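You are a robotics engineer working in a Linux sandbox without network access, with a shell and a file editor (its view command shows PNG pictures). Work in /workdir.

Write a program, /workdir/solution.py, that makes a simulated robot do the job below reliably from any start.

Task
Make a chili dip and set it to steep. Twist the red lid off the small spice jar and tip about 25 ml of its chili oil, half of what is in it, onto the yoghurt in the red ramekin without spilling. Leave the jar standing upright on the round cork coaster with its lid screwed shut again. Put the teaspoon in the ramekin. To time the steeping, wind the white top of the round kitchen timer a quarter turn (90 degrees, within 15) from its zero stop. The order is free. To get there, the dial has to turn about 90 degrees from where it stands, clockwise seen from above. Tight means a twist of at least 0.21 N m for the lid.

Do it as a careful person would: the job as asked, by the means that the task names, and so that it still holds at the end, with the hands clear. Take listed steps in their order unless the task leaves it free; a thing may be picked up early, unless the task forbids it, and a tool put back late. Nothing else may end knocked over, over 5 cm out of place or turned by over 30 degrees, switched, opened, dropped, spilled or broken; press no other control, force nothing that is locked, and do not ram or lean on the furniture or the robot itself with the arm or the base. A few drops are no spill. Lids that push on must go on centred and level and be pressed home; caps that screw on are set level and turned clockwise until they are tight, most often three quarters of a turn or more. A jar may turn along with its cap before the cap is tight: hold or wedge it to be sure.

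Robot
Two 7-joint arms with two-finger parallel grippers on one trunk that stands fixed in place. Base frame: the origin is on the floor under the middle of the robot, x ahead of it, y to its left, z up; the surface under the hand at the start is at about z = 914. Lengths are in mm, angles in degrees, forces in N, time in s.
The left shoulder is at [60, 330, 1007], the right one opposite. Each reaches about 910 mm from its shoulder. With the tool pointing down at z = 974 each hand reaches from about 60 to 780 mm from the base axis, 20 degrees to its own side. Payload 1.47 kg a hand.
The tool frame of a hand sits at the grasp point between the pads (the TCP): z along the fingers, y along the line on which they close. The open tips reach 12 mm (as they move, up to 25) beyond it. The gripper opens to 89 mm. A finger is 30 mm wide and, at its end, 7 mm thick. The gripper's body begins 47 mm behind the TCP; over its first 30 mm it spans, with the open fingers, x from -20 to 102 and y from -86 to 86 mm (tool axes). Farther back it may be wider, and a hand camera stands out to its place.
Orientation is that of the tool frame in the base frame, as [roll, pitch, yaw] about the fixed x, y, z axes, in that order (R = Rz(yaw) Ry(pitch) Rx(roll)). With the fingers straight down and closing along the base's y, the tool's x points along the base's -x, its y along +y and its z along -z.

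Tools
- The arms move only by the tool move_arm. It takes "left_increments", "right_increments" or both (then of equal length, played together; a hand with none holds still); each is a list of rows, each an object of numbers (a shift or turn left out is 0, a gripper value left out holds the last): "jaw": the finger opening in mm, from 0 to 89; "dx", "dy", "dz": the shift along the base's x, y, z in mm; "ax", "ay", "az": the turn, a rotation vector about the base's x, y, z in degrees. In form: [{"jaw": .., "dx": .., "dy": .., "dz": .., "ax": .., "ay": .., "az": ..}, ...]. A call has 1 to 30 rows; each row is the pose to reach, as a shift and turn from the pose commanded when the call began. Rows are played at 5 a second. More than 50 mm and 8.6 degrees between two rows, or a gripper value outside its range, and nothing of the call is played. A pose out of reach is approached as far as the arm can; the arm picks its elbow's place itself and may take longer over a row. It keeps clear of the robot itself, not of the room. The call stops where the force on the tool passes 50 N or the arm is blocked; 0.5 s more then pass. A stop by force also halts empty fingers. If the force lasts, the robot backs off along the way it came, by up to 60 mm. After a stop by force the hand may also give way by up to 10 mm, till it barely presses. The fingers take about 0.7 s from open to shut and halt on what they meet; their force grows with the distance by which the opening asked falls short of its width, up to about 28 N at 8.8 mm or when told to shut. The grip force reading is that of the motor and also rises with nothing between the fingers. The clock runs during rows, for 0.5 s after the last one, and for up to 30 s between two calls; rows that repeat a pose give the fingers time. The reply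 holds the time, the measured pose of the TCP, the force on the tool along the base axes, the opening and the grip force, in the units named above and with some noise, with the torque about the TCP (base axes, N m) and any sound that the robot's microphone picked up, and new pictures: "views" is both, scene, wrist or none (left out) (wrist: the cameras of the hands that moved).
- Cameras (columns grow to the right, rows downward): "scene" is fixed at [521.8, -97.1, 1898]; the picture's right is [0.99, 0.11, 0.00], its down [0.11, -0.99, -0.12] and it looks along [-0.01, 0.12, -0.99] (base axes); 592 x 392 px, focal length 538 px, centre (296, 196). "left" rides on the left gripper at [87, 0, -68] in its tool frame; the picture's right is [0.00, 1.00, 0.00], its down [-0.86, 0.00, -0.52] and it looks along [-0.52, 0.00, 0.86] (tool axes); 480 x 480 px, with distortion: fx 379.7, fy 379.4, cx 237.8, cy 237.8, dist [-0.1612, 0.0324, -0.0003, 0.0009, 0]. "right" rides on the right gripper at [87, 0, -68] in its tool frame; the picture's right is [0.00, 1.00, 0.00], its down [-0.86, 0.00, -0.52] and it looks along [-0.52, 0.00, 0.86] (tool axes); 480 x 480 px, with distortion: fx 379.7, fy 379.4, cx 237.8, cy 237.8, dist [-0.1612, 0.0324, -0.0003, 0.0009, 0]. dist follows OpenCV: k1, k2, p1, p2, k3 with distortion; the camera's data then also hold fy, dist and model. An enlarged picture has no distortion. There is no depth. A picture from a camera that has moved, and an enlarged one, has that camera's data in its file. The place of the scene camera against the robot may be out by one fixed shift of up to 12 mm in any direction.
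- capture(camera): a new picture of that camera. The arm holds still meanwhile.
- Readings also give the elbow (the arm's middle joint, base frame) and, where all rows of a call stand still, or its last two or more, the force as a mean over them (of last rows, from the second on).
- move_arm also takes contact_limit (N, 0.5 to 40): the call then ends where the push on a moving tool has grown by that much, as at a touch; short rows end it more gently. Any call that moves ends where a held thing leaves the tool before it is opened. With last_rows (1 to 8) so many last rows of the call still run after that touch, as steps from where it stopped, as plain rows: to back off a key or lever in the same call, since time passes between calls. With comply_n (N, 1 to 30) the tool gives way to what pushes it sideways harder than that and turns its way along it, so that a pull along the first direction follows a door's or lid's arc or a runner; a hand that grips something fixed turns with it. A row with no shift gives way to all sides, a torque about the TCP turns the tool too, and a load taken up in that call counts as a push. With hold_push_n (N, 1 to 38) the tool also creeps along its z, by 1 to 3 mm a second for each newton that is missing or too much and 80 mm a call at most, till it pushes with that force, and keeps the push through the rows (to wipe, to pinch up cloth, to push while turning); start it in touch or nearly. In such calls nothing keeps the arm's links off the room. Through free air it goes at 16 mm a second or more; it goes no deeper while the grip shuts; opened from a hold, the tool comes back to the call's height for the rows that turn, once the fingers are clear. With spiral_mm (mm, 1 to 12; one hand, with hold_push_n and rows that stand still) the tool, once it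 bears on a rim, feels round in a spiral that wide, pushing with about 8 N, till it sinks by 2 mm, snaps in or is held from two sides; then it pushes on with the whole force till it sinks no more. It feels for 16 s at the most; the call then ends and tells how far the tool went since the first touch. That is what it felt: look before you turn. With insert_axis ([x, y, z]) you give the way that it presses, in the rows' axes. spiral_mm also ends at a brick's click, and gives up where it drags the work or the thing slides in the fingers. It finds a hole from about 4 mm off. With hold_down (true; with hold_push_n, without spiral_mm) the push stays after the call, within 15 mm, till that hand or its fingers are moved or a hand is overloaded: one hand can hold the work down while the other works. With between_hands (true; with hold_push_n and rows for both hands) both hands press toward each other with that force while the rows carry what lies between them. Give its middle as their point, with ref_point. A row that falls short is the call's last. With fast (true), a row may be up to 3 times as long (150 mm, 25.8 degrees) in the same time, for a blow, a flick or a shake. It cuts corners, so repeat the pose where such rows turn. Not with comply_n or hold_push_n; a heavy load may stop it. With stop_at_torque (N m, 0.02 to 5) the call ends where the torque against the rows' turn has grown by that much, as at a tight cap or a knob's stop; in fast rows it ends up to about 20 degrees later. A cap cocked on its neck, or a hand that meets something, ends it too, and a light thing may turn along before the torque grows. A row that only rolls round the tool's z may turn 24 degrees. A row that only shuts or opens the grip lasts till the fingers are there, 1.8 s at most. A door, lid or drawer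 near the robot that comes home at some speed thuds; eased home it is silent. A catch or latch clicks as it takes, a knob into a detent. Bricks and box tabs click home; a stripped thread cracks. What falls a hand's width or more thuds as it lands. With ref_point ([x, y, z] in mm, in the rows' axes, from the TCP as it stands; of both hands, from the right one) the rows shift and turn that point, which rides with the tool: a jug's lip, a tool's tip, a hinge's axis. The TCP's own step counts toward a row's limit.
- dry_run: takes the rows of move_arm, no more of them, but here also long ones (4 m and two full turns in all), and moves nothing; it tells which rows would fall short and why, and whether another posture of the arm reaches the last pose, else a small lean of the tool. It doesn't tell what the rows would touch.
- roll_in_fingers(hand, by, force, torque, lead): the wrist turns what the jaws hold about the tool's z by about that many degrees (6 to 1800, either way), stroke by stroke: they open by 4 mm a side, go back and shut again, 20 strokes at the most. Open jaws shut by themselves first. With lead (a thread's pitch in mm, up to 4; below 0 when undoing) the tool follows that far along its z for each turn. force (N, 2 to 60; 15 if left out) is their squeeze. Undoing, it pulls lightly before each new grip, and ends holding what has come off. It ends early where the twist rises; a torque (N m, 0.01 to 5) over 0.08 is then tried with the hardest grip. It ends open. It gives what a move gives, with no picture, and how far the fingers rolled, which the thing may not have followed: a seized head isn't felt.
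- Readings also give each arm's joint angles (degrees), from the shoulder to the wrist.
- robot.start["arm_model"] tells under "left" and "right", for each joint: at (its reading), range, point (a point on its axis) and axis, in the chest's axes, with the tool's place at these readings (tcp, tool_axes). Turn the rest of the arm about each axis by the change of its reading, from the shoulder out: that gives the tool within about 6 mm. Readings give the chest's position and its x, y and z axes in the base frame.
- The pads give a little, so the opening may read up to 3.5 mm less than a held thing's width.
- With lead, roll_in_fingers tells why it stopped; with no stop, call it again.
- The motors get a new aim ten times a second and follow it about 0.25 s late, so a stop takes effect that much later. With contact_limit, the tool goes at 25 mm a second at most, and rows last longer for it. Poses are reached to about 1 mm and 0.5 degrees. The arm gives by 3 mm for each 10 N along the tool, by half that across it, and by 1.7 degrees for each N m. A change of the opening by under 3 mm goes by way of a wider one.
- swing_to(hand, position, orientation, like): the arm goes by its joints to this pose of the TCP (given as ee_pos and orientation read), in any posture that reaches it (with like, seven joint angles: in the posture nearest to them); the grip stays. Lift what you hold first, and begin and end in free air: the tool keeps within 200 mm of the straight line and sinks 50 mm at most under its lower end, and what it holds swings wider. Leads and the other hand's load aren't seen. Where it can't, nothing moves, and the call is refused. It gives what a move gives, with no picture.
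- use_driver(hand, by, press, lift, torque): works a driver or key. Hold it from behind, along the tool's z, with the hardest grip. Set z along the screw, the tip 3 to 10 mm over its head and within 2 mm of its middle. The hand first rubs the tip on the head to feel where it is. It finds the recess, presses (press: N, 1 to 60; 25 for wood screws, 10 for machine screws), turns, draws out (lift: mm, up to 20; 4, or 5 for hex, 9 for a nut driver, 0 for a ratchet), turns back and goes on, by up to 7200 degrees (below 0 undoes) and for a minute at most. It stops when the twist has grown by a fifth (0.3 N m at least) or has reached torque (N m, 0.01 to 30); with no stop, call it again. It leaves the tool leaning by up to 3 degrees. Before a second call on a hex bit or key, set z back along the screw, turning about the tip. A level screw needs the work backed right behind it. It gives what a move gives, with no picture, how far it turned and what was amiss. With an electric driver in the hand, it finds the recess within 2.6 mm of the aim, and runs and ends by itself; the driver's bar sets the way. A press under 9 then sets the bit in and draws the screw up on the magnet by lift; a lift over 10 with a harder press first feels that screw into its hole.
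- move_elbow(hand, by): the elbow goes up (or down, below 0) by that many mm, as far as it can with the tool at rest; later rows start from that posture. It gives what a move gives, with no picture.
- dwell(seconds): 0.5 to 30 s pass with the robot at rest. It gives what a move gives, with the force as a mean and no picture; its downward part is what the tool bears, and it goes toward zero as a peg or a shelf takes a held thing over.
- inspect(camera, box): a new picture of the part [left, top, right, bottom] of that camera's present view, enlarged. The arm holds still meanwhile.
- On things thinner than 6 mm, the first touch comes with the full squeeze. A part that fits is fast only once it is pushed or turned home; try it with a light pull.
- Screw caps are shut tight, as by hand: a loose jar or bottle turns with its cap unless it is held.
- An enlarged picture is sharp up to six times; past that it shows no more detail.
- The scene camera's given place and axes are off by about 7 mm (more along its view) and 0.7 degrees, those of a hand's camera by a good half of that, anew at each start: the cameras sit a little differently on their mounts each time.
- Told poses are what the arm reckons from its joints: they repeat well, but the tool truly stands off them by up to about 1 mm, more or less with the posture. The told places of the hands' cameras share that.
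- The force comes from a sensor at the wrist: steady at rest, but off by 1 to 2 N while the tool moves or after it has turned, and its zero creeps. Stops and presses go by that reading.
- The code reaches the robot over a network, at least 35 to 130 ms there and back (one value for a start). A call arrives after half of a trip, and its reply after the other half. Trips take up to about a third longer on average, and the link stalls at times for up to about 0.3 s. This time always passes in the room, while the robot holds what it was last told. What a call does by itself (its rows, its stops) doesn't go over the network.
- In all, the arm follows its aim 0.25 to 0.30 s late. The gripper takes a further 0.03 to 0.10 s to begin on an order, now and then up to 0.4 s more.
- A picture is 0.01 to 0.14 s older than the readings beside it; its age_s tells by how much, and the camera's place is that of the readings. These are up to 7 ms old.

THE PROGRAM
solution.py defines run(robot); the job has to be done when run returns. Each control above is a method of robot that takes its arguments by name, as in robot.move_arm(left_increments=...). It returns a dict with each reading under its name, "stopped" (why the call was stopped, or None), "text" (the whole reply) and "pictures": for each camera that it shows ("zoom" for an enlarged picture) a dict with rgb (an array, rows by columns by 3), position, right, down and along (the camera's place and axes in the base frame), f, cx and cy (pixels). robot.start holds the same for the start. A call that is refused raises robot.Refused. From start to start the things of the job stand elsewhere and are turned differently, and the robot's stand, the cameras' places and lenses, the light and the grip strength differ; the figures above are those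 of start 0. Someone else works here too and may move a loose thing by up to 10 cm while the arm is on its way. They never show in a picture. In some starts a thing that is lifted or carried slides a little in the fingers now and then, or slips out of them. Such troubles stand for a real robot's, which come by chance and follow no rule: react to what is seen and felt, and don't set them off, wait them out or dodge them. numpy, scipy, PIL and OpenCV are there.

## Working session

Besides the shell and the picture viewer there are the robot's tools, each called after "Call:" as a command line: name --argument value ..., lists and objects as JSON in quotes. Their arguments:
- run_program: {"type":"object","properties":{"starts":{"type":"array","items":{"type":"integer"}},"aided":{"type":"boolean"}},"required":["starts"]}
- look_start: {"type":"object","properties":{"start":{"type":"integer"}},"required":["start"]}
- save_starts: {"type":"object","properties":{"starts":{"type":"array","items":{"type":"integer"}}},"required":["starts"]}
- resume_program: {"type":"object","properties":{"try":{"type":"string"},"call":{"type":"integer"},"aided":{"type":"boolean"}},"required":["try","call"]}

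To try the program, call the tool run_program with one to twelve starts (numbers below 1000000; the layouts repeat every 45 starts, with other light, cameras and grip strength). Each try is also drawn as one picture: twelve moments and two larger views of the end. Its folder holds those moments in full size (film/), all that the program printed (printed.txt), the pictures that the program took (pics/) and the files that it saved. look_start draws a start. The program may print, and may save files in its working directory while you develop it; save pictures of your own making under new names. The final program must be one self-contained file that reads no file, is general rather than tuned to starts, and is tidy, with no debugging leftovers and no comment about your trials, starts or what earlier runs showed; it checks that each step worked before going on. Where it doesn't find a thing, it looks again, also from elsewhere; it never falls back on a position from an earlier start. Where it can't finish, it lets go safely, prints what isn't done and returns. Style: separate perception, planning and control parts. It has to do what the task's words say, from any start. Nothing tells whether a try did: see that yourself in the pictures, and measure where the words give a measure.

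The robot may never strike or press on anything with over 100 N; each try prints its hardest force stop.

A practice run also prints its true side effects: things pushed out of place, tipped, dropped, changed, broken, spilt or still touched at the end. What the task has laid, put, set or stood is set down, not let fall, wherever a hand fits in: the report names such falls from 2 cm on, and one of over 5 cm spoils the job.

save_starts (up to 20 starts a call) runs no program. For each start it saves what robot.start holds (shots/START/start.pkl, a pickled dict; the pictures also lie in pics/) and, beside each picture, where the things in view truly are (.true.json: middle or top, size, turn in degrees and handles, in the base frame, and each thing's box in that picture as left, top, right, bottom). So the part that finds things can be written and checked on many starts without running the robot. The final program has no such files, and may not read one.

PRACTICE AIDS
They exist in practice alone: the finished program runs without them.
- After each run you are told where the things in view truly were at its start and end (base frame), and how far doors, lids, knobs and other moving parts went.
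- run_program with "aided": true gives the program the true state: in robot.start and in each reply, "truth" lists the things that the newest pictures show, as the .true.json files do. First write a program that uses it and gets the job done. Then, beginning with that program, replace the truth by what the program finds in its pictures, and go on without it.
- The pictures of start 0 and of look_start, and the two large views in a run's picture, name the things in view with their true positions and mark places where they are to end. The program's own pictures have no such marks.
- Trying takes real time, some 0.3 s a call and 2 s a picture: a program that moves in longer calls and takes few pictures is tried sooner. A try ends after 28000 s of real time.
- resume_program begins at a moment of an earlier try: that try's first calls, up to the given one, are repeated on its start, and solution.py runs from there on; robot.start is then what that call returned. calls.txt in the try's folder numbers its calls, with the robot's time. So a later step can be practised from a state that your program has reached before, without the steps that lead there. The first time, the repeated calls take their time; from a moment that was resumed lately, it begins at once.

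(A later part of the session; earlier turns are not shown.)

```bash
cd /workdir && cat src/p3_measure.py src/p4_plan.py
```

```text
# ======================================================================================
# Perception: clutter, leaves, oil level and timer scale
# ======================================================================================

CLUTTER_AREA = ((330.0, 940.0), (-560.0, 560.0))
LEAF_LEVEL, LEAF_TIPS, CROWN_HEIGHT = COUNTER_Z + 130.0, 55.0, 160.0
OIL_PER_MM = math.pi * RAMEKIN_INSIDE ** 2 / 1000


def clutter_columns(views, cell=10.0):
    """What stands on the counter, as columns (x, y, radius, top): all that is left when the
    space through which the views see the bare counter is carved away."""
    grid = level_grid(CLUTTER_AREA, COUNTER_Z, cell)
    tops, filled = np.zeros(grid.shape[:2]), np.zeros(grid.shape[:2])
    for count, height in enumerate(np.arange(12.0, 170.0, 12.0), 1):
        readings = [view.read("counter", grid + height * UP) for view in views]
        bare = sum((values > 0.9) & seen for values, seen in readings)
        witnesses = sum(seen for _, seen in readings)
        solid = (bare <= 0.2 * witnesses) & (witnesses >= 2)
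        filled += solid
        tops[solid & (filled >= 0.6 * count)] = height + 6
    tops = ndimage.grey_opening(tops, 2)
    solid = tops > 20
    return np.column_stack([grid[solid][:, :2], np.full(solid.sum(), 1.2 * cell),
                            COUNTER_Z + tops[solid]])


@dataclass
class Crown:
    """The space of a plant's green leaves, as planes (normal, offset) round a middle. Their
    pale tips reach beyond it."""
    planes: np.ndarray
    middle: np.ndarray

    def depth(self, points):
        """How far the deepest of the points is in among the leaves."""
        outside = (points @ self.planes[:, :3].T + self.planes[:, 3]).max(-1)
        return np.maximum(LEAF_TIPS - outside.min(-1), 0.0)


NO_CROWN = Crown(np.array([[0.0, 0.0, 0.0, LEAF_TIPS]]), np.zeros(3))


def plant_crown(views):
    """The crown over the broadest patch, above the things of the job, that the views agree
    to be green."""
    grid = level_grid(CLUTTER_AREA, LEAF_LEVEL, 10.0)
    readings = [view.read("leaves", grid) for view in views]
    green = sum((values > 0.06) & seen for values, seen in readings)
    labels, count = ndimage.label((green >= 2) & (green >= 0.6 * sum(seen for _, seen in readings)))
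    patch = max((grid[labels == label] for label in range(1, count + 1)), key=len, default=[])
    if len(patch) < 170:
        return NO_CROWN
    middle = patch.mean(0)
    top = middle + 0.6 * (patch - middle) + CROWN_HEIGHT * UP
    return Crown(ConvexHull(np.vstack([patch, top])).equations, middle)


def wall_strip(view, foot, radius, bearings, heights):
    """The picture unrolled from an upright cylinder: one row a height, one column a bearing."""
    rim = radius * np.array([heading(bearing) for bearing in bearings])
    pixels = view.project(foot + rim + np.asarray(heights)[:, None, None] * UP)
    return sample(view.rgb.astype(np.float32), pixels)


def fill_height(view, ramekin):
    """How high the contents stand on the ramekin's far wall: below that they are paler and
    more yellow than the shaded wall."""
    heights = np.arange(33.0, 11.0, -0.1)
    bearings = yaw_of(ramekin.p - view.position) + np.arange(-50, 50, 0.5)
    strip = wall_strip(view, ramekin.p, RAMEKIN_INSIDE, bearings, heights)
    paleness = np.log(np.maximum(strip @ np.float32([1, 1, -1]), 0) + 10)
    steps = ndimage.gaussian_filter(paleness, (3, 2), order=(1, 0))
    first = np.argmax(steps > 0.7 * steps.max(0), axis=0)
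    return float(np.median(heights[first]))


def handle_over_rim(view, ramekin):
    """Whether the spoon's handle stands out over the ramekin's rim."""
    radii = np.arange(56.0, 84.0, 3.0)
    lines = np.array([[[radius, aside, RAMEKIN_TOP + 0.5 * (radius - 40)] for radius in radii]
                      for aside in (0.0, -11.0, 11.0)])
    spots = np.array([lines @ turn([0, 0, bearing]).T for bearing in range(0, 360, 2)])
    values, seen = view.read("steel", ramekin.p + spots)
    middle, left, right = values.mean(2).T
    return bool(((middle - np.maximum(left, right)) * seen.all((1, 2))).max() > 0.35)


def index_mark(view, timer):
    """The bearing of the red mark on the timer's base, or None if this view doesn't show it."""
    bearings = yaw_of(view.position - timer.p) + np.arange(-55, 55, 0.5)
    strip = wall_strip(view, timer.p, TIMER_RADIUS, bearings, np.arange(24.0, 32.0, 0.5))
    tones = np.log((strip.mean(0) + 8) / (view.tint + 8))
    redness = ndimage.gaussian_filter1d(tones[:, 0] - tones[:, 1], 1.5)
    redness -= ndimage.median_filter(redness, 41, mode="nearest")
    return float(bearings[redness.argmax()]) if redness.max() > 0.3 else None


def dial_reading(view, timer, mark, expected):
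    """How far the dial stands from its zero. Its numerals lie every 60 degrees, so this is
    the reading nearest to the expected one."""
    bearings = yaw_of(view.position - timer.p) + np.arange(-50, 50, 0.5)
    strip = wall_strip(view, timer.p, TIMER_RADIUS, bearings, np.arange(41.5, 52.0, 0.25))
    light = np.log(strip.mean(2) + 8)
    ink = np.maximum(ndimage.grey_closing(light, (1, 21)) - light - 0.1, 0).mean(0)
    phase = np.angle(ink @ np.exp(6j * np.radians(bearings - mark)), deg=True) / 6
    return expected + (-phase - expected + 30) % 60 - 30


# ======================================================================================
# Planning: reach, clearance and routes
# ======================================================================================

SHOULDERS = {name: np.array([60.0, 330.0 * side, 1007.0]) for name, side in SIDES.items()}
CAMERA_PITCH = 31.0
CAMERA = Pose(np.array([87.0, 0.0, -68.0]), turn([0, -CAMERA_PITCH, 0]) @ turn([0, 0, 90]))
SAFE_LEVEL = COUNTER_Z + 130.0
WINDINGS = range(35, 330, 15)


@dataclass
class Load:
    """Something in a hand: its pose in the tool frame, and tool axes with which it would
    rest on the counter. The lid's frame is that of a jar on which it sits."""
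    name: str
    pose: Pose
    resting: np.ndarray

    @property
    def least_opening(self):
        return 1.2 if self.name == "teaspoon" else 30.0

    @property
    def points(self):
        if self.name == "teaspoon":
            return self.pose.to_base(along_spoon(SPOON_PROFILE[:, 0], (-1, 1)))
        shapes = {"lid": (LID_RADIUS, LID_FOOT, JAR_TOP), "timer": (TIMER_RADIUS, 0.0, TIMER_TOP)}
        radius, *heights = shapes.get(self.name, (JAR_RADIUS, 0.0, JAR_TOP))
        return self.pose.to_base(around([radius], heights, range(0, 360, 20)))

    @property
    def step(self):
        """The way it is carried in one row."""
        return 18.0 if self.name == "open jar" else 30.0


def fingertip(opening):
    """How far the fingertips reach beyond the TCP."""
    return math.sqrt(55.0 ** 2 - (opening / 2 - 9.0) ** 2) - 30.0


def finger_points(opening, side):
    """The corners of one finger, in the tool frame."""
    corners = np.vstack([lattice((-15, 15), (0, 8), [fingertip(opening)]),
                         lattice((-15, 15), (0, 28), [fingertip(opening) - 40]),
                         lattice((-15, 15), (0, 42), [-47])])
    return (corners + [0, opening / 2, 0]) * [1, side, 1]


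def parts_in_sight(opening, load=None):
    """The corners of each finger and of what they hold, in the tool frame."""
    return [finger_points(opening, -1), finger_points(opening, 1)] + ([load.points] if load else [])


def hand_points(opening, load=None):
    """Points on the outside of the hand, its camera and its load, in the tool frame."""
    return np.vstack(parts_in_sight(opening, load) + [lattice((60, 102), (-40, 0, 40), [-47]),
                                                      lattice([120], (-40, 0, 40), (-57, -99)),
                                                      lattice((-60, 40), (-45, 45), (-110, -200))])


def reach_margin(hand, pose):
    """By how much the arm could stretch farther toward this pose."""
    wrist = pose.to_base([0, 0, -247.0]) - SHOULDERS[hand]
    along = wrist @ pose.R[:, 2]
    return 637.0 - math.hypot(along, np.linalg.norm(wrist - along * pose.R[:, 2]) - 76.0)


def outward_yaw(hand, point):
    return yaw_of(point - SHOULDERS[hand])


def within_reach(hand, pose, margin=8.0):
    """The pose with the fingers swung away from the shoulder as far as the reach needs."""
    axis = np.cross(-UP, heading(outward_yaw(hand, pose.p)))
    for angle in np.arange(0.0, 50.0, 0.5):
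        if reach_margin(hand, pose.swung(axis * angle)) >= margin:
            return pose.swung(axis * angle)
    return pose


def winding_of(hand, pose):
    """How far the wrist is wound for this pose; it cannot pass through 0 or 360."""
    return SIDES[hand] * (pose.yaw - outward_yaw(hand, pose.p)) % 360.0


def yaw_for(hand, point, winding):
    return outward_yaw(hand, point) + SIDES[hand] * winding


@dataclass
class Obstacles:
    """Columns (x, y, radius, top) that stand on the counter, and a plant's crown."""
    columns: np.ndarray
    crown: Crown

    def clearance(self, points):
        """The least distance from the points to the columns; below zero inside them."""
        x, y, radius, top = self.columns.T
        beside = np.hypot(points[:, :1] - x, points[:, 1:2] - y) - radius
        above = points[:, 2:] - top
        outside = np.hypot(np.maximum(beside, 0), np.maximum(above, 0))
        return np.where(outside > 0, outside, np.maximum(beside, above)).min(initial=math.inf)


def pose_cost(hand, pose, points, obstacles, lift=0.0):
    """How awkward a pose is: near the wrist's stop, close to other things or among leaves
    with these points of the tool, or short of reach there or that much higher."""
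    winding, placed = winding_of(hand, pose), pose.to_base(points)
    room = obstacles.clearance(placed)
    return (10.0 * max(0.0, 5.0 - reach_margin(hand, pose))
            + 5.0 * max(0.0, 10.0 - reach_margin(hand, pose.shifted(lift * UP)))
            + 5.0 * max(0.0, 28.0 - min(winding, 360.0 - winding))
            + 0.3 * max(0.0, 45.0 - room) + 3.0 * max(0.0, 12.0 - room)
            + obstacles.crown.depth(placed))


def eased(count):
    """Shares of a way, for a move that starts and ends slowly."""
    steps = np.minimum(np.arange(1, count + 1), np.arange(count, 0, -1)).clip(max=3)
    return np.cumsum(steps) / steps.sum()


def sweep(hand, start, goal, start_winding, step):
    """Poses from start to goal that turn the wrist the way that avoids its stop."""
    yaw, swing, last_swing = start.yaw, start.swing, goal.swing
    yaw_change = (SIDES[hand] * (winding_of(hand, goal) - start_winding)
                  + wrap(outward_yaw(hand, goal.p) - outward_yaw(hand, start.p)))
    length = max(np.linalg.norm(goal.p - start.p) / step,
                 (np.linalg.norm(last_swing - swing) + abs(yaw_change)) / min(7.0, step / 4))
    return [Pose(start.p + (goal.p - start.p) * share,
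                 turn([0, 0, yaw + yaw_change * share])
                 @ turn(swing + (last_swing - swing) * share) @ FINGERS_DOWN)
            for share in eased(math.ceil(length) + min(2, math.ceil(length)))]


def bowed(poses, points, crown):
    """The poses, bent away from a plant as far as it keeps these points out of its leaves."""
    if len(poses) < 3:
        return poses
    placed = np.array([pose.to_base(points) for pose in poses])
    away = unit(at_height(placed.mean((0, 1)) - crown.middle, 0.0))
    bend = np.outer(np.sin(np.linspace(0.0, math.pi, len(poses) + 1)[1:]), away)
    size = min(range(0, 200, 20),
               key=lambda size: crown.depth(placed + size * bend[:, None]).mean() + 0.01 * size)
    return [pose.shifted(size * shift) for pose, shift in zip(poses, bend)]


def route(hand, start, goal, start_winding, points, step, crown):
    """Up, across and down, so that these points of the tool pass over everything."""
    if start.is_near(goal, 15.0, 8.0):
        return blend(start, goal, 8.0, 4.0)
    level = SAFE_LEVEL - min((points @ pose.R[2]).min() for pose in (start, goal))
    top = Pose(at_height(start.p, max(start.p[2], level)), start.R)
    over = Pose(at_height(goal.p, max(goal.p[2], level)), goal.R)
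    across = bowed(sweep(hand, top, over, start_winding, step), points, crown)
    poses = [start]
    for corner in blend(start, top, step / 2, 6.0) + across + blend(over, goal, step / 2, 6.0):
        poses += blend(poses[-1], within_reach(hand, corner), min(48.0, 1.5 * step), 8.0)
    return poses[1:]


def spiral(start, angle, lead=0.0, step=12.0, axis_point=None):
    """Poses that roll the tool clockwise, seen from behind it, and follow a thread. The
    axis passes through the TCP unless another point is given."""
    point = start.p if axis_point is None else axis_point
    shares = np.linspace(0.0, angle, math.ceil(abs(angle) / step) + 1)[1:]
    return [Pose.placing(start.to_local(point), point, start.rolled(share).R)
            .advanced(lead * share / 360.0) for share in shares]


# ======================================================================================
# Planning: where to look from
# ======================================================================================

def looking_at(target, distance, axes, above_axis):
    """The pose from which the camera sees the target that many degrees above its axis."""
    sight = turn([0, above_axis, 0]) @ CAMERA.R[:, 2]
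    return Pose.placing(CAMERA.p + distance * sight, target, axes)


def above(*heights):
    """Looks at a thing from these heights over the pose that the hand is to take at it."""
    return [lambda place, pose, height=height: pose.shifted(height * UP) for height in heights]


def behind(*distances):
    """Looks at a thing from these distances back along the fingers."""
    return [lambda place, pose, back=back: pose.advanced(-back) for back in distances]


def share_in_sight(pose, targets, parts):
    """The share of the targets that are in the picture and not behind parts of the hand."""
    def flat(points):
        local = CAMERA.to_local(points)
        return (local[:, :2] / np.maximum(local[:, 2:], 1.0)).astype(np.float32)

    spots = flat(pose.to_local(targets))
    seen = np.abs(spots).max(1) < 0.62
    for corners in parts:
        hull = cv2.convexHull(flat(corners))
        seen &= [cv2.pointPolygonTest(hull, spot.tolist(), True) < -0.04 for spot in spots]
    return seen.mean()


def clear_look(hand, middle, radius, axes, opening, load, obstacles):
    """The pose with about these axes from which the camera best sees a disc."""
    targets = middle + around((radius / 2, radius), [0], range(0, 360, 30))
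    parts, points = parts_in_sight(opening, load), hand_points(opening, load)

    def cost(pose):
        height = pose.to_base(points)[:, 2].min() - COUNTER_Z
        return (200.0 * (1.0 - share_in_sight(pose, targets, parts))
                + pose_cost(hand, pose, points, obstacles) + 5.0 * max(0.0, 75.0 - height)
                + 0.1 * np.linalg.norm(pose.p - middle))

    return min((within_reach(hand, looking_at(middle + aside * axes[:, 1], distance, axes, angle))
                for distance in (190, 230, 270, 320) for angle in (-15, 0, 15)
                for aside in (0, -50, 50, -90, 90)), key=cost)


def dial_looks(hand, timer, crown):
    """Poses from which to see the timer's sides, all round as far as leaves allow."""
    middle = timer.p + DIAL_FOOT * UP
    poses = [within_reach(hand, looking_at(middle, 200.0, tool_axes(yaw, 8.0), 3.0))
             for yaw in yaw_for(hand, middle, np.array([45, 135, 225, 315, 90, 180, 270]))]
    return [pose for pose in poses if crown.depth(pose.to_base(hand_points(89.0))) < 10.0]


# ======================================================================================
# Planning: grips and poses of the job
# ======================================================================================

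LID_HAND, JAR_HAND = "left", "right"
PAD_TIPS = np.array([0.0, 0.0, 15.0])
JAR_IN_FINGERS = Pose(np.array([45.0, 0.0, 3.0]), turn([0, -90, 0]))
STATION = Pose(np.array([500.0, 40.0, 1105.0]), tool_axes(-8.0, 90.0))
HANDOVER_YAW = 82.0
LOOKING_TILT = 55.0
SPOON_TIP, SPOON_SLOPE = np.array([69.0, 0.0, 10.0]), 42.0
# Grips on the spoon as (place along it, yaw against it, lean). The handy ones pinch the handle
# where it arches off the counter; the others only serve to get it out of a tight corner.
HANDY_GRIPS = [(-20, 0, 0), (-20, 180, 0), (-28, 0, 0), (-28, 180, 0)]
CORNER_GRIPS = [(46, 0, 0), (46, 180, 0), (46, 0, -30), (-52, 0, 0), (-52, 180, 0), (-30, 180, -30)]
DIAL_MIDDLE, SLIDING_LIFT = 46.0, 6.0
SHARED_AREA = ((380.0, 620.0), (-200.0, 200.0))
SLIDING_AREA = ((360.0, 640.0), (-400.0, 400.0))


@dataclass
class Option:
    """One way to do something: its cost, the hand, its pose, and the opening on the way in."""
    cost: float
    hand: str
    pose: Pose
    opening: float = 89.0


def cheapest(options):
    return min(options, key=lambda option: option.cost)


def lid_grip(foot, yaw, lean=0.0):
    return Pose.placing(PAD_TIPS, foot + LID_MIDDLE * UP, tool_axes(yaw, lean))


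def lid_options(foot, obstacles):
    """Ways to hold a standing jar by its lid; leaning between the pads adds reach."""
    options = []
    for winding, lean in itertools.product(WINDINGS, range(0, -48, -8)):
        pose = lid_grip(foot, yaw_for(LID_HAND, foot, winding), lean)
        cost = (pose_cost(LID_HAND, pose, hand_points(75.0), obstacles, 25.0) + 0.5 * abs(lean)
                + 0.02 * abs(winding - 100))
        options.append(Option(cost, LID_HAND, pose, 75.0))
    return options


def crosswise_option(hand, tips, axes, width, opening, obstacles):
    """A grip from above with about these axes, and the fingertips at that point."""
    reachable = within_reach(hand, Pose.placing([0.0, 0.0, fingertip(width) + 10.0], tips, axes))
    pose = Pose.placing([0.0, 0.0, fingertip(width)], tips, reachable.R)
    cost = (pose_cost(hand, pose, hand_points(opening), obstacles)
            + 4.0 * angle_between(pose.R[:, 2], axes[:, 2]))
    return Option(cost, hand, pose, opening)


def lying_jar_options(jar, obstacles, hands=(JAR_HAND,), flips=(0.0,)):
    """Grips round a lying jar's body; the first serves for opening and pouring too."""
    tips = jar.to_base([JAR_IN_FINGERS.p[0] + 3.0, 0.0, 3.0])
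    return [crosswise_option(hand, tips, tool_axes(yaw_of(jar.R[:, 0]) + flip), 2 * JAR_RADIUS,
                             70.0, obstacles) for hand in hands for flip in flips]


def spoon_width(place):
    return 29.0 if place > 25.0 else 8.0


def spoon_options(spoon, obstacles, hands, cornered):
    """Grips on the spoon; the handy ones come first unless the hand has felt it cornered."""
    options = []
    for hand, (place, yaw, lean) in itertools.product(hands, HANDY_GRIPS + CORNER_GRIPS):
        tips = spoon.to_base([place, 0.0, 15.0 * math.sin(math.radians(abs(lean)))])
        option = crosswise_option(hand, tips, tool_axes(yaw_of(spoon.R[:, 0]) + yaw, lean),
                                  spoon_width(place), spoon_width(place) + 17.0, obstacles)
        if (place, yaw, lean) in CORNER_GRIPS:
            option.cost += -100.0 if cornered else 25.0
        options.append(option)
    return options


def is_handy(spoon):
    """Whether a spoon with this pose in the fingers can be sloped into the ramekin."""
    return abs(spoon.R[2, 0]) < 0.35 and spoon.to_local(np.zeros(3))[0] < 0.0


def free_spot(obstacles):
    """The place within reach of both hands that is farthest from everything."""
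    spots = level_grid(SHARED_AREA, COUNTER_Z, 20.0).reshape(-1, 3)
    return max(spots, key=lambda spot: obstacles.clearance(spot[None]))


def resting_options(hand, load, spot, obstacles):
    """Poses that set the load down with its middle over the spot, turned any way."""
    options = []
    for yaw in range(0, 360, 15):
        axes = turn([0, 0, yaw]) @ load.resting
        points = load.points @ axes.T
        pose = Pose(spot - at_height(points.mean(0), points[:, 2].min()), axes)
        cost = pose_cost(hand, pose, hand_points(75.0), obstacles, 25.0)
        options.append(Option(cost + 0.02 * abs(winding_of(hand, pose) - 100), hand, pose))
    return options


def pour_pose(ramekin, yaw, tilt, jar):
    """The jar tipped toward yaw, with its lip just over the ramekin's middle and its body
    clear of the rim; jar is its pose in the fingers."""
    lip = jar.to_base([NECK_RADIUS, 0.0, JAR_LIP])
    height = RAMEKIN_TOP + 15.0 + 35.0 / math.tan(math.radians(tilt))
    return Pose.placing(lip, ramekin.p + height * UP - 7.0 * heading(yaw),
                        tool_axes(yaw, 90.0 - tilt + math.degrees(math.asin(jar.R[2, 2]))))


def level_watch_pose(ramekin, yaw):
    """From here the jar hand's camera sees past the jar onto the ramekin's far wall."""
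    return looking_at(ramekin.p + 30 * UP, 170.0, tool_axes(yaw, 90.0 - LOOKING_TILT), 22.0)


def pour_options(ramekin, jar, obstacles):
    """The poses for watching the level from which the jar can be tipped."""
    options, points = [], hand_points(2 * JAR_RADIUS, jar)
    for winding in range(30, 200, 10):
        yaw = yaw_for(JAR_HAND, ramekin.p, winding)
        poses = [level_watch_pose(ramekin, yaw)]
        poses += [pour_pose(ramekin, yaw, tilt, jar.pose) for tilt in (68.0, 86.0)]
        cost = max(pose_cost(JAR_HAND, pose, points, obstacles) for pose in poses)
        options.append(Option(cost + 0.1 * abs(winding - 45), JAR_HAND, poses[0]))
    return options


def spoon_rest_options(hand, winding, ramekin, spoon, obstacles):
    """Poses that slope the held spoon into the ramekin, its tip near the far wall."""
    options, points = [], hand_points(30.0, spoon)
    for yaw in range(0, 360, 15):
        axes = turn([0, 0, yaw]) @ turn([0, SPOON_SLOPE, 0]) @ spoon.pose.R.T
        tip = ramekin.p + (RAMEKIN_INSIDE - 10.0) * heading(yaw) + 7.0 * UP
        pose = Pose.placing(spoon.pose.to_base(SPOON_TIP), tip, axes)
        cost = (pose_cost(hand, pose, points, obstacles, 70.0)
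                + 0.03 * abs(winding_of(hand, pose) - winding)
                + 0.05 * max(0.0, 120.0 - reach_margin(hand, pose.shifted(70 * UP))))
        options.append(Option(cost, hand, pose))
    return options


def dial_grip(foot, yaw, lean=0.0):
    return Pose.placing(PAD_TIPS, foot + DIAL_MIDDLE * UP, tool_axes(yaw, lean))


def leaves_round(foot, radius, crown):
    """How deep a hand that swings round that place at that radius gets among the leaves."""
    return crown.depth(foot + around([radius], (110, 200), range(0, 360, 20)))


def open_spot(timer, obstacles):
    """A place away from the leaves to which the timer can be slid in a straight line."""
    def cost(spot):
        room = obstacles.clearance(np.linspace(timer.p, spot, 9)[2:])
        return (3.0 * max(0.0, 65.0 - room) + 0.3 * max(0.0, 120.0 - obstacles.clearance(spot[None]))
                + leaves_round(spot, 120.0, obstacles.crown)
                + 0.2 * leaves_round(spot, 170.0, obstacles.crown)
                + 0.05 * level_distance(spot, timer.p))

    return min(level_grid(SLIDING_AREA, COUNTER_Z, 20.0).reshape(-1, 3), key=cost)


def sliding_options(timer, spot, obstacles, hands):
    """Grips on the dial that can come, slide the timer to the spot and leave, all with the
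    same tool axes."""
    options, points = [], hand_points(80.0)
    for hand, winding, lean in itertools.product(hands, WINDINGS, (0.0, 15.0, 30.0)):
        way = [dial_grip(foot, yaw_for(hand, timer.p, winding), lean)
               for foot in np.linspace(timer.p, spot, 4)]
        cost = max(pose_cost(hand, pose, points, obstacles)
                   for pose in way + [way[0].advanced(-110.0), way[-1].advanced(-110.0)])
        options.append(Option(cost + 0.1 * lean, hand, way[0], 80.0))
    return options


def dial_options(timer, obstacles, hands, angle):
    """Grips on the dial from which the wrist can turn it clockwise by that angle."""
    options, points = [], hand_points(89.0)
    for hand, winding in itertools.product(hands, WINDINGS):
        if not 25 <= winding - SIDES[hand] * angle <= 335:
            continue
        pose = dial_grip(timer.p, yaw_for(hand, timer.p, winding))
        cost = max(pose_cost(hand, pose.rolled(angle * share), points, obstacles)
                   for share in (0.0, 0.25, 0.5, 0.75, 1.0))
        cost += 0.02 * abs(winding - SIDES[hand] * angle / 2 - 80)
        options.append(Option(cost + 0.02 * level_distance(timer.p, SHOULDERS[hand]), hand, pose))
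    return options
```

```bash
cd /workdir && cat src/p5_control.py; sed -n 1,330p src/p6_task.py
```

```text
# ======================================================================================
# Control
# ======================================================================================

class Trouble(Exception):
    """A step did not go as planned."""


class Arm:
    """One arm with its hand and camera. The aim is the pose last commanded."""

    def __init__(self, rig, name):
        self.rig, self.robot, self.name = rig, rig.robot, name
        self.aim = self.pose
        self.mount, self.tint = None, None
        self.load = None

    def reading(self, name):
        return self.rig.reply[f"{self.name}_{name}"]

    @property
    def pose(self):
        axes = Rotation.from_euler("xyz", self.reading("orientation"), degrees=True).as_matrix()
        return Pose(np.array(self.reading("ee_pos"), float), axes)

    @property
    def opening(self):
        return self.reading("gripper_width")

    @property
    def torque(self):
        return np.array(self.reading("ft_torque"), float)

    @property
    def winding(self):
        """The wrist's winding, counted on past 0 or 360 where the last joint says so."""
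        winding = winding_of(self.name, self.aim)
        return winding + 360.0 * round((self.reading("joint angles")[6] + 180.0 - winding) / 360.0)

    def rows(self, poses, opening=None):
        """The poses as rows for the robot; their turns count on past half a circle."""
        rows, last = [], np.zeros(3)
        for pose in poses:
            rotation = turn_of(pose.R @ self.aim.R.T)
            if rotation @ last < -90.0 ** 2:
                rotation = rotation - 360.0 * unit(rotation)
            step, last = np.r_[pose.p - self.aim.p, rotation], rotation
            rows.append(dict(zip(("dx", "dy", "dz", "ax", "ay", "az"), map(float, step))))
            if opening is not None:
                rows[-1]["jaw"] = float(opening)
        return {f"{self.name}_increments": rows}

    def play(self, poses, opening=None, **options):
        """Go through the poses; returns whether the robot stopped at something on the way."""
        for first in range(0, len(poses), 30):
            part = poses[first:first + 30]
            reply = self.rig.reply = self.robot.move_arm(**self.rows(part, opening), **options)
            short = "out of reach" in reply["text"]
            exact = not (reply["stopped"] or short or "hold_push_n" in options)
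            self.aim = part[-1] if exact else self.pose
            self.rig.check()
            if reply["stopped"]:
                return True
            if short:
                raise Trouble(f"the {self.name} hand could not reach its pose")
        return False

    def follow(self, poses, opening=None, **options):
        if self.play(poses, opening, **options):
            raise Trouble(f"the {self.name} hand was stopped: {self.rig.reply['stopped']}")

    def move(self, goal, step=15.0, opening=None):
        self.follow(blend(self.aim, goal, step, min(6.0, step / 2)), opening)

    def feel(self, goal, limit, step=5.0):
        """Move slowly toward the goal; returns whether the hand touched something first."""
        return self.play(blend(self.aim, goal, step, 3.0), contact_limit=limit)

    def route_to(self, goal):
        return route(self.name, self.aim, goal, self.winding, hand_points(self.opening, self.load),
                     self.load.step if self.load else 45.0, self.rig.crown)

    def travel(self, goal, opening=None):
        self.follow(self.route_to(goal), opening)

    def can_reach(self, goal):
        poses = self.route_to(goal)
        picked = poses[::-math.ceil(len(poses) / 30)][::-1]
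        return "fall short" not in self.robot.dry_run(**self.rows(picked))["text"]

    def swing_round(self, goal):
        """Go straight to a pose nearby, turning the wrist the way that avoids its stop."""
        self.follow(sweep(self.name, self.aim, goal, self.winding, 30.0) or [goal])

    def rise(self, height, step=8.0):
        self.move(within_reach(self.name, self.aim.shifted(height * UP)), step)

    def settle(self):
        """Come to rest in free air, and take up any gap between the aim and the true pose."""
        goal = self.aim
        self.rig.wait(0.5)
        if not self.pose.is_near(goal, 1.5, 1.0):
            self.aim = self.pose
            self.move(goal)
            self.rig.wait(0.5)

    def open(self, opening):
        self.load = None
        self.follow([self.aim] * 2, opening)

    def shut_on(self, name, width, tolerance=3.0):
        """Shut the fingers with all their force, and check that they met that width."""
        opening = self.opening
        self.follow([self.aim] * 3, 0.0)
        if abs(self.opening - width) > tolerance:
            self.open(min(89.0, opening))
            raise Trouble(f"the {self.name} hand missed the {name}")

    def hold(self, name, place, resting=None):
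        """Take note that the fingers have centred and hold the thing that has this pose."""
        pose = self.aim.seeing(place)
        self.load = Load(name, Pose(pose.p * [1, 0, 1], pose.R),
                         self.aim.R if resting is None else resting)

    def holds(self, *names):
        return bool(self.load) and self.load.name in names

    def steady_force(self):
        self.rig.wait(0.7)
        return np.array(self.reading("ft_force"), float)

    def view_of(self, picture, load):
        return View(picture, self.name, self.mount, self.tint,
                    [self.pose.to_base(part) for part in parts_in_sight(self.opening, load)])

    def picture(self):
        self.settle()
        return self.robot.capture(camera=self.name)["pictures"][self.name]

    def look(self):
        return self.view_of(self.picture(), self.load)

    def look_closely(self, point, radius):
        """An enlarged picture of what lies within that radius of a point."""
        view = self.look()
        half = radius / view.mm_per_pixel(point)
        middle = np.clip(view.project(point), half, view.size - half)
        box = [int(value) for value in np.r_[middle - half, middle + half].clip(0, view.size[0])]
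        reply = self.robot.inspect(camera=self.name, box=box)
        return self.view_of(reply["pictures"]["zoom"], self.load)

    def check_grip(self, thing):
        """Look at the load, and take note if it has slid along the pads."""
        held = refit_held(thing, self.view_of(self.picture(), None), self.pose, self.load.pose)
        if held and np.linalg.norm(held.p - self.load.pose.p) > 2.5:
            self.load.pose = held


class Rig:
    """The robot, its newest readings, its two arms, and the leaves that their routes avoid."""

    def __init__(self, robot):
        self.robot, self.reply, self.crown = robot, robot.start, NO_CROWN
        self.arms = {name: Arm(self, name) for name in SIDES}

    @property
    def free_hands(self):
        return [name for name, arm in self.arms.items() if not arm.load]

    def free_arm_near(self, point):
        return self.arms[min(self.free_hands,
                             key=lambda hand: level_distance(point, SHOULDERS[hand]))]

    def check(self):
        """Some stops change the aim of both arms. Fingers that have shut have lost their load."""
        if "now the measured" in self.reply["text"]:
            for arm in self.arms.values():
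                arm.aim = arm.pose
        for arm in self.arms.values():
            if arm.load and arm.opening < arm.load.least_opening:
                lost, arm.load = arm.load, None
                raise Trouble(f"the {lost.name} slipped out of the {arm.name} hand")

    def wait(self, seconds):
        self.reply = self.robot.dwell(seconds=seconds)
        self.check()


# ======================================================================================
# The job: knowing where things are
# ======================================================================================

# Poses of the left hand as (x, y, z, yaw, lean); the right hand mirrors them.
PARKING = (270, 400, 1250, 70, 0)
STANDING_BY = (340, 400, 1180, 0, 0)
VIEWPOINTS = ((420, 60, 1230, 20, -5), (470, 170, 1250, 100, -20), (500, 120, 1260, 165, -35),
              (520, 300, 1300, 185, -35), (440, 250, 1240, 250, -10), (350, 330, 1230, 20, 0))
# The room that each thing takes, as columns: place along its x, radius and height.
BULKS = {JAR: [(0, JAR_RADIUS, JAR_TOP)],
         LYING_JAR: [(along, 28, 2 * JAR_RADIUS) for along in (20, 50, 80)],
         RAMEKIN: [(0, RAMEKIN_RADIUS, RAMEKIN_TOP)],
         TIMER: [(0, TIMER_RADIUS, TIMER_TOP)],
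         COASTER: [(0, COASTER_RADIUS, COASTER_TOP)],
         SPOON: [(along, 20, 14) for along in (-50, -17, 17, 50)]}


def mirrored(hand, x, y, z, yaw, lean):
    return Pose(np.array([x, y * SIDES[hand], z], float), tool_axes(yaw * SIDES[hand], lean))


def park(arm):
    """Take the hand out of the other's way; a jar stays as upright as it is."""
    if arm.holds("jar", "open jar"):
        point = mirrored(arm.name, *STANDING_BY).p
        yaw = yaw_for(arm.name, point, max(arm.winding, 45.0))
        arm.travel(Pose(point, turn([0, 0, yaw - arm.aim.yaw]) @ arm.aim.R))
    else:
        arm.travel(mirrored(arm.name, *PARKING))


class Counter:
    """Where the things of the job and the clutter stand, kept up to date by looking."""

    def __init__(self, rig):
        self.rig, self.places, self.clutter = rig, {}, np.zeros((0, 4))

    def survey(self):
        """Look over the counter with both hands, and calibrate their cameras on it."""
        arms, views = self.rig.arms, self.tour()
        mounts = calibrate_mounts(views)
        for arm in arms.values():
            arm.mount = mounts[arm.name]
            arm.tint = counter_tint([view for view in views if view.camera == arm.name])
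        views = [view.calibrated(mounts[view.camera], arms[view.camera].tint) for view in views]
        for thing in (COASTER, RAMEKIN, TIMER, SPOON):
            self.note(thing, views)
        if not self.note(JAR, views):
            self.note(LYING_JAR, views)
        clutter = clutter_columns(views)
        for x, y, radius, _ in self.obstacles().columns:
            clutter = clutter[np.linalg.norm(clutter[:, :2] - (x, y), axis=1) > radius + 15.0]
        self.clutter, self.rig.crown = clutter, plant_crown(views)

    def tour(self):
        """Views of the whole counter, from each hand that holds no jar."""
        views = []
        for arm in reversed(self.rig.arms.values()):
            park(arm)
        for arm in self.rig.arms.values():
            if not arm.holds("jar", "open jar"):
                for viewpoint in VIEWPOINTS:
                    arm.travel(mirrored(arm.name, *viewpoint))
                    views.append(arm.look())
                park(arm)
        return views

    def note(self, thing, views, area=THING_AREA):
        """Find the thing in the views and keep its place."""
        place, coaster = find(thing, views, area), self.places.get(COASTER)
        if (place and coaster and thing.name == "jar"
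                and level_distance(place.p, coaster.p) < COASTER_RADIUS):
            place = find(thing, views, area, COUNTER_Z + COASTER_TOP)
        if place:
            self.places[thing] = place
        return place

    def note_near(self, thing, view):
        """Find the thing about its last place; one that is partly hidden counts only there."""
        last, span = self.places[thing], 140.0 if thing.is_round else 200.0
        place = self.note(thing, [view], [(at - span, at + span) for at in last.p[:2]])
        if place:
            return place
        place, agreed = refit(thing, [view], last)
        return last if agreed > 0.5 and place.is_near(last, 5.0, 4.0) else None

    def look_again(self, thing, arm):
        """The thing's place in a new picture, or None; its round neighbours are noted too."""
        view = arm.look()
        for other, place in list(self.places.items()):
            if other is not thing and other.is_round and view.inside(view.project(place.p)):
                self.note_near(other, view)
        return self.note_near(thing, view)

    def clear_look(self, arm, middle, radius, axes):
        return clear_look(arm.name, middle, radius, axes, arm.opening, arm.load, self.obstacles())

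    def look_round(self, thing, arm):
        """Look on all sides of the thing's last place, and forget that if it doesn't show."""
        middle, axes = self.places[thing].p + 20 * UP, arm.aim.R
        for bearing in (0, 120, 240):
            pose = self.clear_look(arm, middle + 60 * heading(bearing), 110.0, axes)
            if arm.can_reach(pose):
                arm.travel(pose)
                if self.look_again(thing, arm):
                    return
        del self.places[thing]

    def search(self, *forms):
        """Which of these forms of a thing is there; the hands look round if none is known."""
        known = [thing for thing in forms if thing in self.places]
        if known:
            return known[0]
        views = self.tour()
        return next((thing for thing in forms if self.note(thing, views)), None)

    def place_of(self, thing):
        if not self.search(thing):
            raise Trouble(f"the {thing.name} was not found")
        return self.places[thing]

    def obstacles(self, *left_out):
        """All that a hand has to keep clear of."""
        things = [(*place.to_base([along, 0, 0])[:2], radius, place.p[2] + height)
                  for thing, place in self.places.items() if thing not in left_out
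                  for along, radius, height in BULKS[thing]]
        return Obstacles(np.vstack([self.clutter, np.reshape(things, (-1, 4))]), self.rig.crown)


# ======================================================================================
# The job: moves that its steps share
# ======================================================================================

class Work:
    def __init__(self, rig, counter):
        self.rig, self.counter = rig, counter

    def choose(self, options):
        """The cheapest of the options that the arm can get to."""
        for option in sorted(options, key=lambda option: option.cost)[:8]:
            arm = self.rig.arms[option.hand]
            if arm.can_reach(option.pose):
                return arm, option
        raise Trouble("no pose within reach was found")

    def approach(self, thing, options_for, looks):
        """Come up to the best pose at a thing by way of the looks, each of which turns that
        pose into one to look from. Starts over whenever the thing is not where it was.
        Returns the arm and the pose."""
        arm, unseen_at = None, None
        for _ in range(6):
            place = self.counter.place_of(thing)
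            chosen, option = self.choose(options_for(place))
            if arm not in (None, chosen):
                park(arm)
            arm, relative = chosen, place.seeing(option.pose)
            for look in looks:
                pose = within_reach(arm.name, look(place, place.carrying(relative)))
                if arm.load or look is looks[0]:
                    arm.travel(pose, None if arm.load else 89.0)
                else:
                    arm.open(option.opening)
                    if arm.feel(pose, 6.0):
                        raise Trouble(f"the {arm.name} hand met something above the {thing.name}")
                seen = self.counter.look_again(thing, arm)
                if not seen and look is looks[0]:
                    self.counter.look_round(thing, arm)
                elif not seen:
                    # Found twice at one place from afar, it is only hidden from here.
                    seen = place if unseen_at and unseen_at.is_near(place, 5.0, 4.0) else None
                    unseen_at = place
                if not (seen and seen.is_near(place, 12.0, 8.0)):
                    break
                place = seen
            else:
                return arm, place.carrying(relative)
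        raise Trouble(f"the {thing.name} could not be approached")

    @staticmethod
    def grasp(arm, pose, name, width):
        """Go the last bit to the pose and shut the fingers on something of that width."""
        if arm.feel(pose, 6.0):
            raise Trouble(f"the {arm.name} hand met something at the {name}")
        arm.shut_on(name, width)

    @staticmethod
    def set_down(arm, goal):
        """Lower the load until it bears on what lies under it, and let go of it there."""
        arm.travel(goal.shifted(25 * UP))
        if not arm.feel(goal.shifted(-12 * UP), 3.0, 1.5) or arm.aim.p[2] > goal.p[2] + 12.0:
            raise Trouble(f"the {arm.load.name} found nothing level to stand on")
        arm.open(arm.opening + 30.0)
        arm.rise(25.0)
        arm.rise(50.0, 15.0)

    def put_aside(self, arm, suits=lambda pose: True):
        """Set the load down on a free part of the counter, in a pose of the hand that suits."""
        obstacles = self.counter.obstacles()
        options = resting_options(arm.name, arm.load, free_spot(obstacles), obstacles)
        _, option = self.choose([option for option in options if suits(option.pose)])
        self.set_down(arm, option.pose)
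        park(arm)

    def free_hands(self):
        """Set down what is still held. An open jar that cannot be stood up stays in the hand."""
        for arm in self.rig.arms.values():
            if arm.holds("open jar"):
                park(arm)
        for arm in self.rig.arms.values():
            if arm.load and not arm.holds("open jar"):
                self.put_aside(arm)

    def withdraw(self):
        """Take the empty hands back from whatever they were at."""
        for arm in self.rig.arms.values():
            if not arm.load and arm.aim.p[2] < STATION.p[2] + 110.0:
                arm.open(min(89.0, max(arm.opening + 15.0, 30.0)))
                arm.move(within_reach(arm.name, arm.aim.advanced(-70.0)), 10.0)
            if not arm.load:
                park(arm)


# ======================================================================================
# The job: the jar
# ======================================================================================

OIL_WANTED, OIL_PER_DEGREE, FIRST_TILT, LAST_TILT = 25.0, 2.2, 81.0, 87.5
THREAD_LEAD, THREAD_TURN, TIGHT_TWIST = 4.0, 285.0, 0.29
LID_RISE, LID_ON_RIM = THREAD_LEAD * THREAD_TURN / 360.0, 9.5
GIVE_PER_NEWTON = 0.35
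STATION_GATE = Pose(np.array([400.0, -80.0, 1160.0]), tool_axes(-8.0, 45.0))
LID_REST = Pose(np.array([340.0, 330.0, 1100.0]), tool_axes(250.0))


class JarWork(Work):
    """The jar is opened and shut at a station in the air, where the jar hand holds it."""

    def __init__(self, rig, counter):
        super().__init__(rig, counter)
        self.lid_arm, self.jar_arm = rig.arms[LID_HAND], rig.arms[JAR_HAND]
        self.lid_on, self.tight = True, True
        self.felt_offset = np.zeros(3)
        self.yoghurt_level, self.tilt = None, None

    @property
    def foot(self):
        """The foot of the jar at the station, corrected by what the lid hand has felt."""
        return self.jar_arm.pose.to_base(self.jar_arm.load.pose.p) + self.felt_offset

    # ---------------------------------------------------------------- to and from the station

    def present(self):
        """Bring the jar to the station from wherever it is."""
        for arm in self.rig.arms.values():
            if arm.holds("lying jar"):
                self.lay_handily(arm)
        if not self.jar_arm.load:
            if not self.lid_on:
                raise Trouble("the open jar is no longer in the hand")
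            self.felt_offset = np.zeros(3)
            if self.lid_arm.load or self.counter.search(JAR, LYING_JAR) is JAR:
                self.fetch_standing()
            else:
                self.fetch_lying()
        if not self.jar_arm.aim.is_near(STATION, 10.0, 5.0):
            self.jar_arm.travel(STATION_GATE)
            self.jar_arm.move(STATION, 8.0)
        self.jar_arm.check_grip(HELD_JAR)

    def fetch_standing(self):
        arm, counter = self.lid_arm, self.counter
        if not arm.load:
            _, grip = self.approach(JAR, lambda jar: lid_options(jar.p, counter.obstacles(JAR)),
                                    above(75, 28))
            self.grasp(arm, grip, "jar's lid", 2 * LID_RADIUS)
            arm.hold("jar", counter.places.pop(JAR))
        lean = -Pose(arm.aim.p, arm.load.resting).swing[1]
        arm.travel(lid_grip(STATION.carrying(JAR_IN_FINGERS).p, HANDOVER_YAW, lean))
        arm.settle()
        self.jar_arm.travel(STATION_GATE, 89.0)
        self.jar_arm.move(STATION.advanced(-70.0), 25.0)
        self.grasp(self.jar_arm, STATION, "jar", 2 * JAR_RADIUS - 1.0)
        self.jar_arm.hold("jar", STATION.carrying(JAR_IN_FINGERS), FINGERS_DOWN)
        arm.open(60.0)

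    def lift_lying(self, name, **choice):
        counter = self.counter
        arm, grip = self.approach(
            LYING_JAR, lambda jar: lying_jar_options(jar, counter.obstacles(LYING_JAR), **choice),
            above(130, 90))
        self.grasp(arm, grip, "jar", 2 * JAR_RADIUS - 1.0)
        arm.hold(name, counter.places.pop(LYING_JAR).carrying(JAR_WHEN_LYING))
        return arm

    def fetch_lying(self):
        """A jar that lies awkwardly for the jar hand is first laid down another way."""
        counter = self.counter
        option, = lying_jar_options(counter.place_of(LYING_JAR), counter.obstacles(LYING_JAR))
        if option.cost > 100.0 or np.linalg.norm(option.pose.swing) > 1.2:
            self.lay_handily(self.lift_lying("lying jar", hands=SIDES, flips=(0.0, 180.0)))
        self.lift_lying("jar")

    def lay_handily(self, arm):
        """Lay the jar down with its lid pointing to the right."""
        self.put_aside(arm, lambda pose: pose.carrying(arm.load.pose).R[1, 2] < -0.7)

    def hand_back(self):
        """The lid hand takes the jar from the station; by the body unless the lid is tight."""
        arm, counter = self.lid_arm, self.counter
        if arm.load:
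            park(self.jar_arm)
            self.put_aside(arm)
        best = cheapest(lid_options(counter.place_of(COASTER).p + COASTER_TOP * UP,
                                    counter.obstacles(COASTER)))
        self.present()
        self.reach_for_lid()
        depth, width = (0.0, 2 * LID_RADIUS) if self.tight else (24.0, 2 * JAR_RADIUS - 1.0)
        arm.swing_round(lid_grip(self.foot, HANDOVER_YAW, -best.pose.swing[1]))
        self.grasp(arm, arm.aim.shifted(-depth * UP), "jar", width)
        arm.hold("jar", Pose(self.foot, np.eye(3)))
        self.jar_arm.open(89.0)
        self.jar_arm.move(STATION.advanced(-70.0))
        self.jar_arm.move(STATION_GATE, 25.0)
        park(self.jar_arm)

    # ---------------------------------------------------------------- the lid
```

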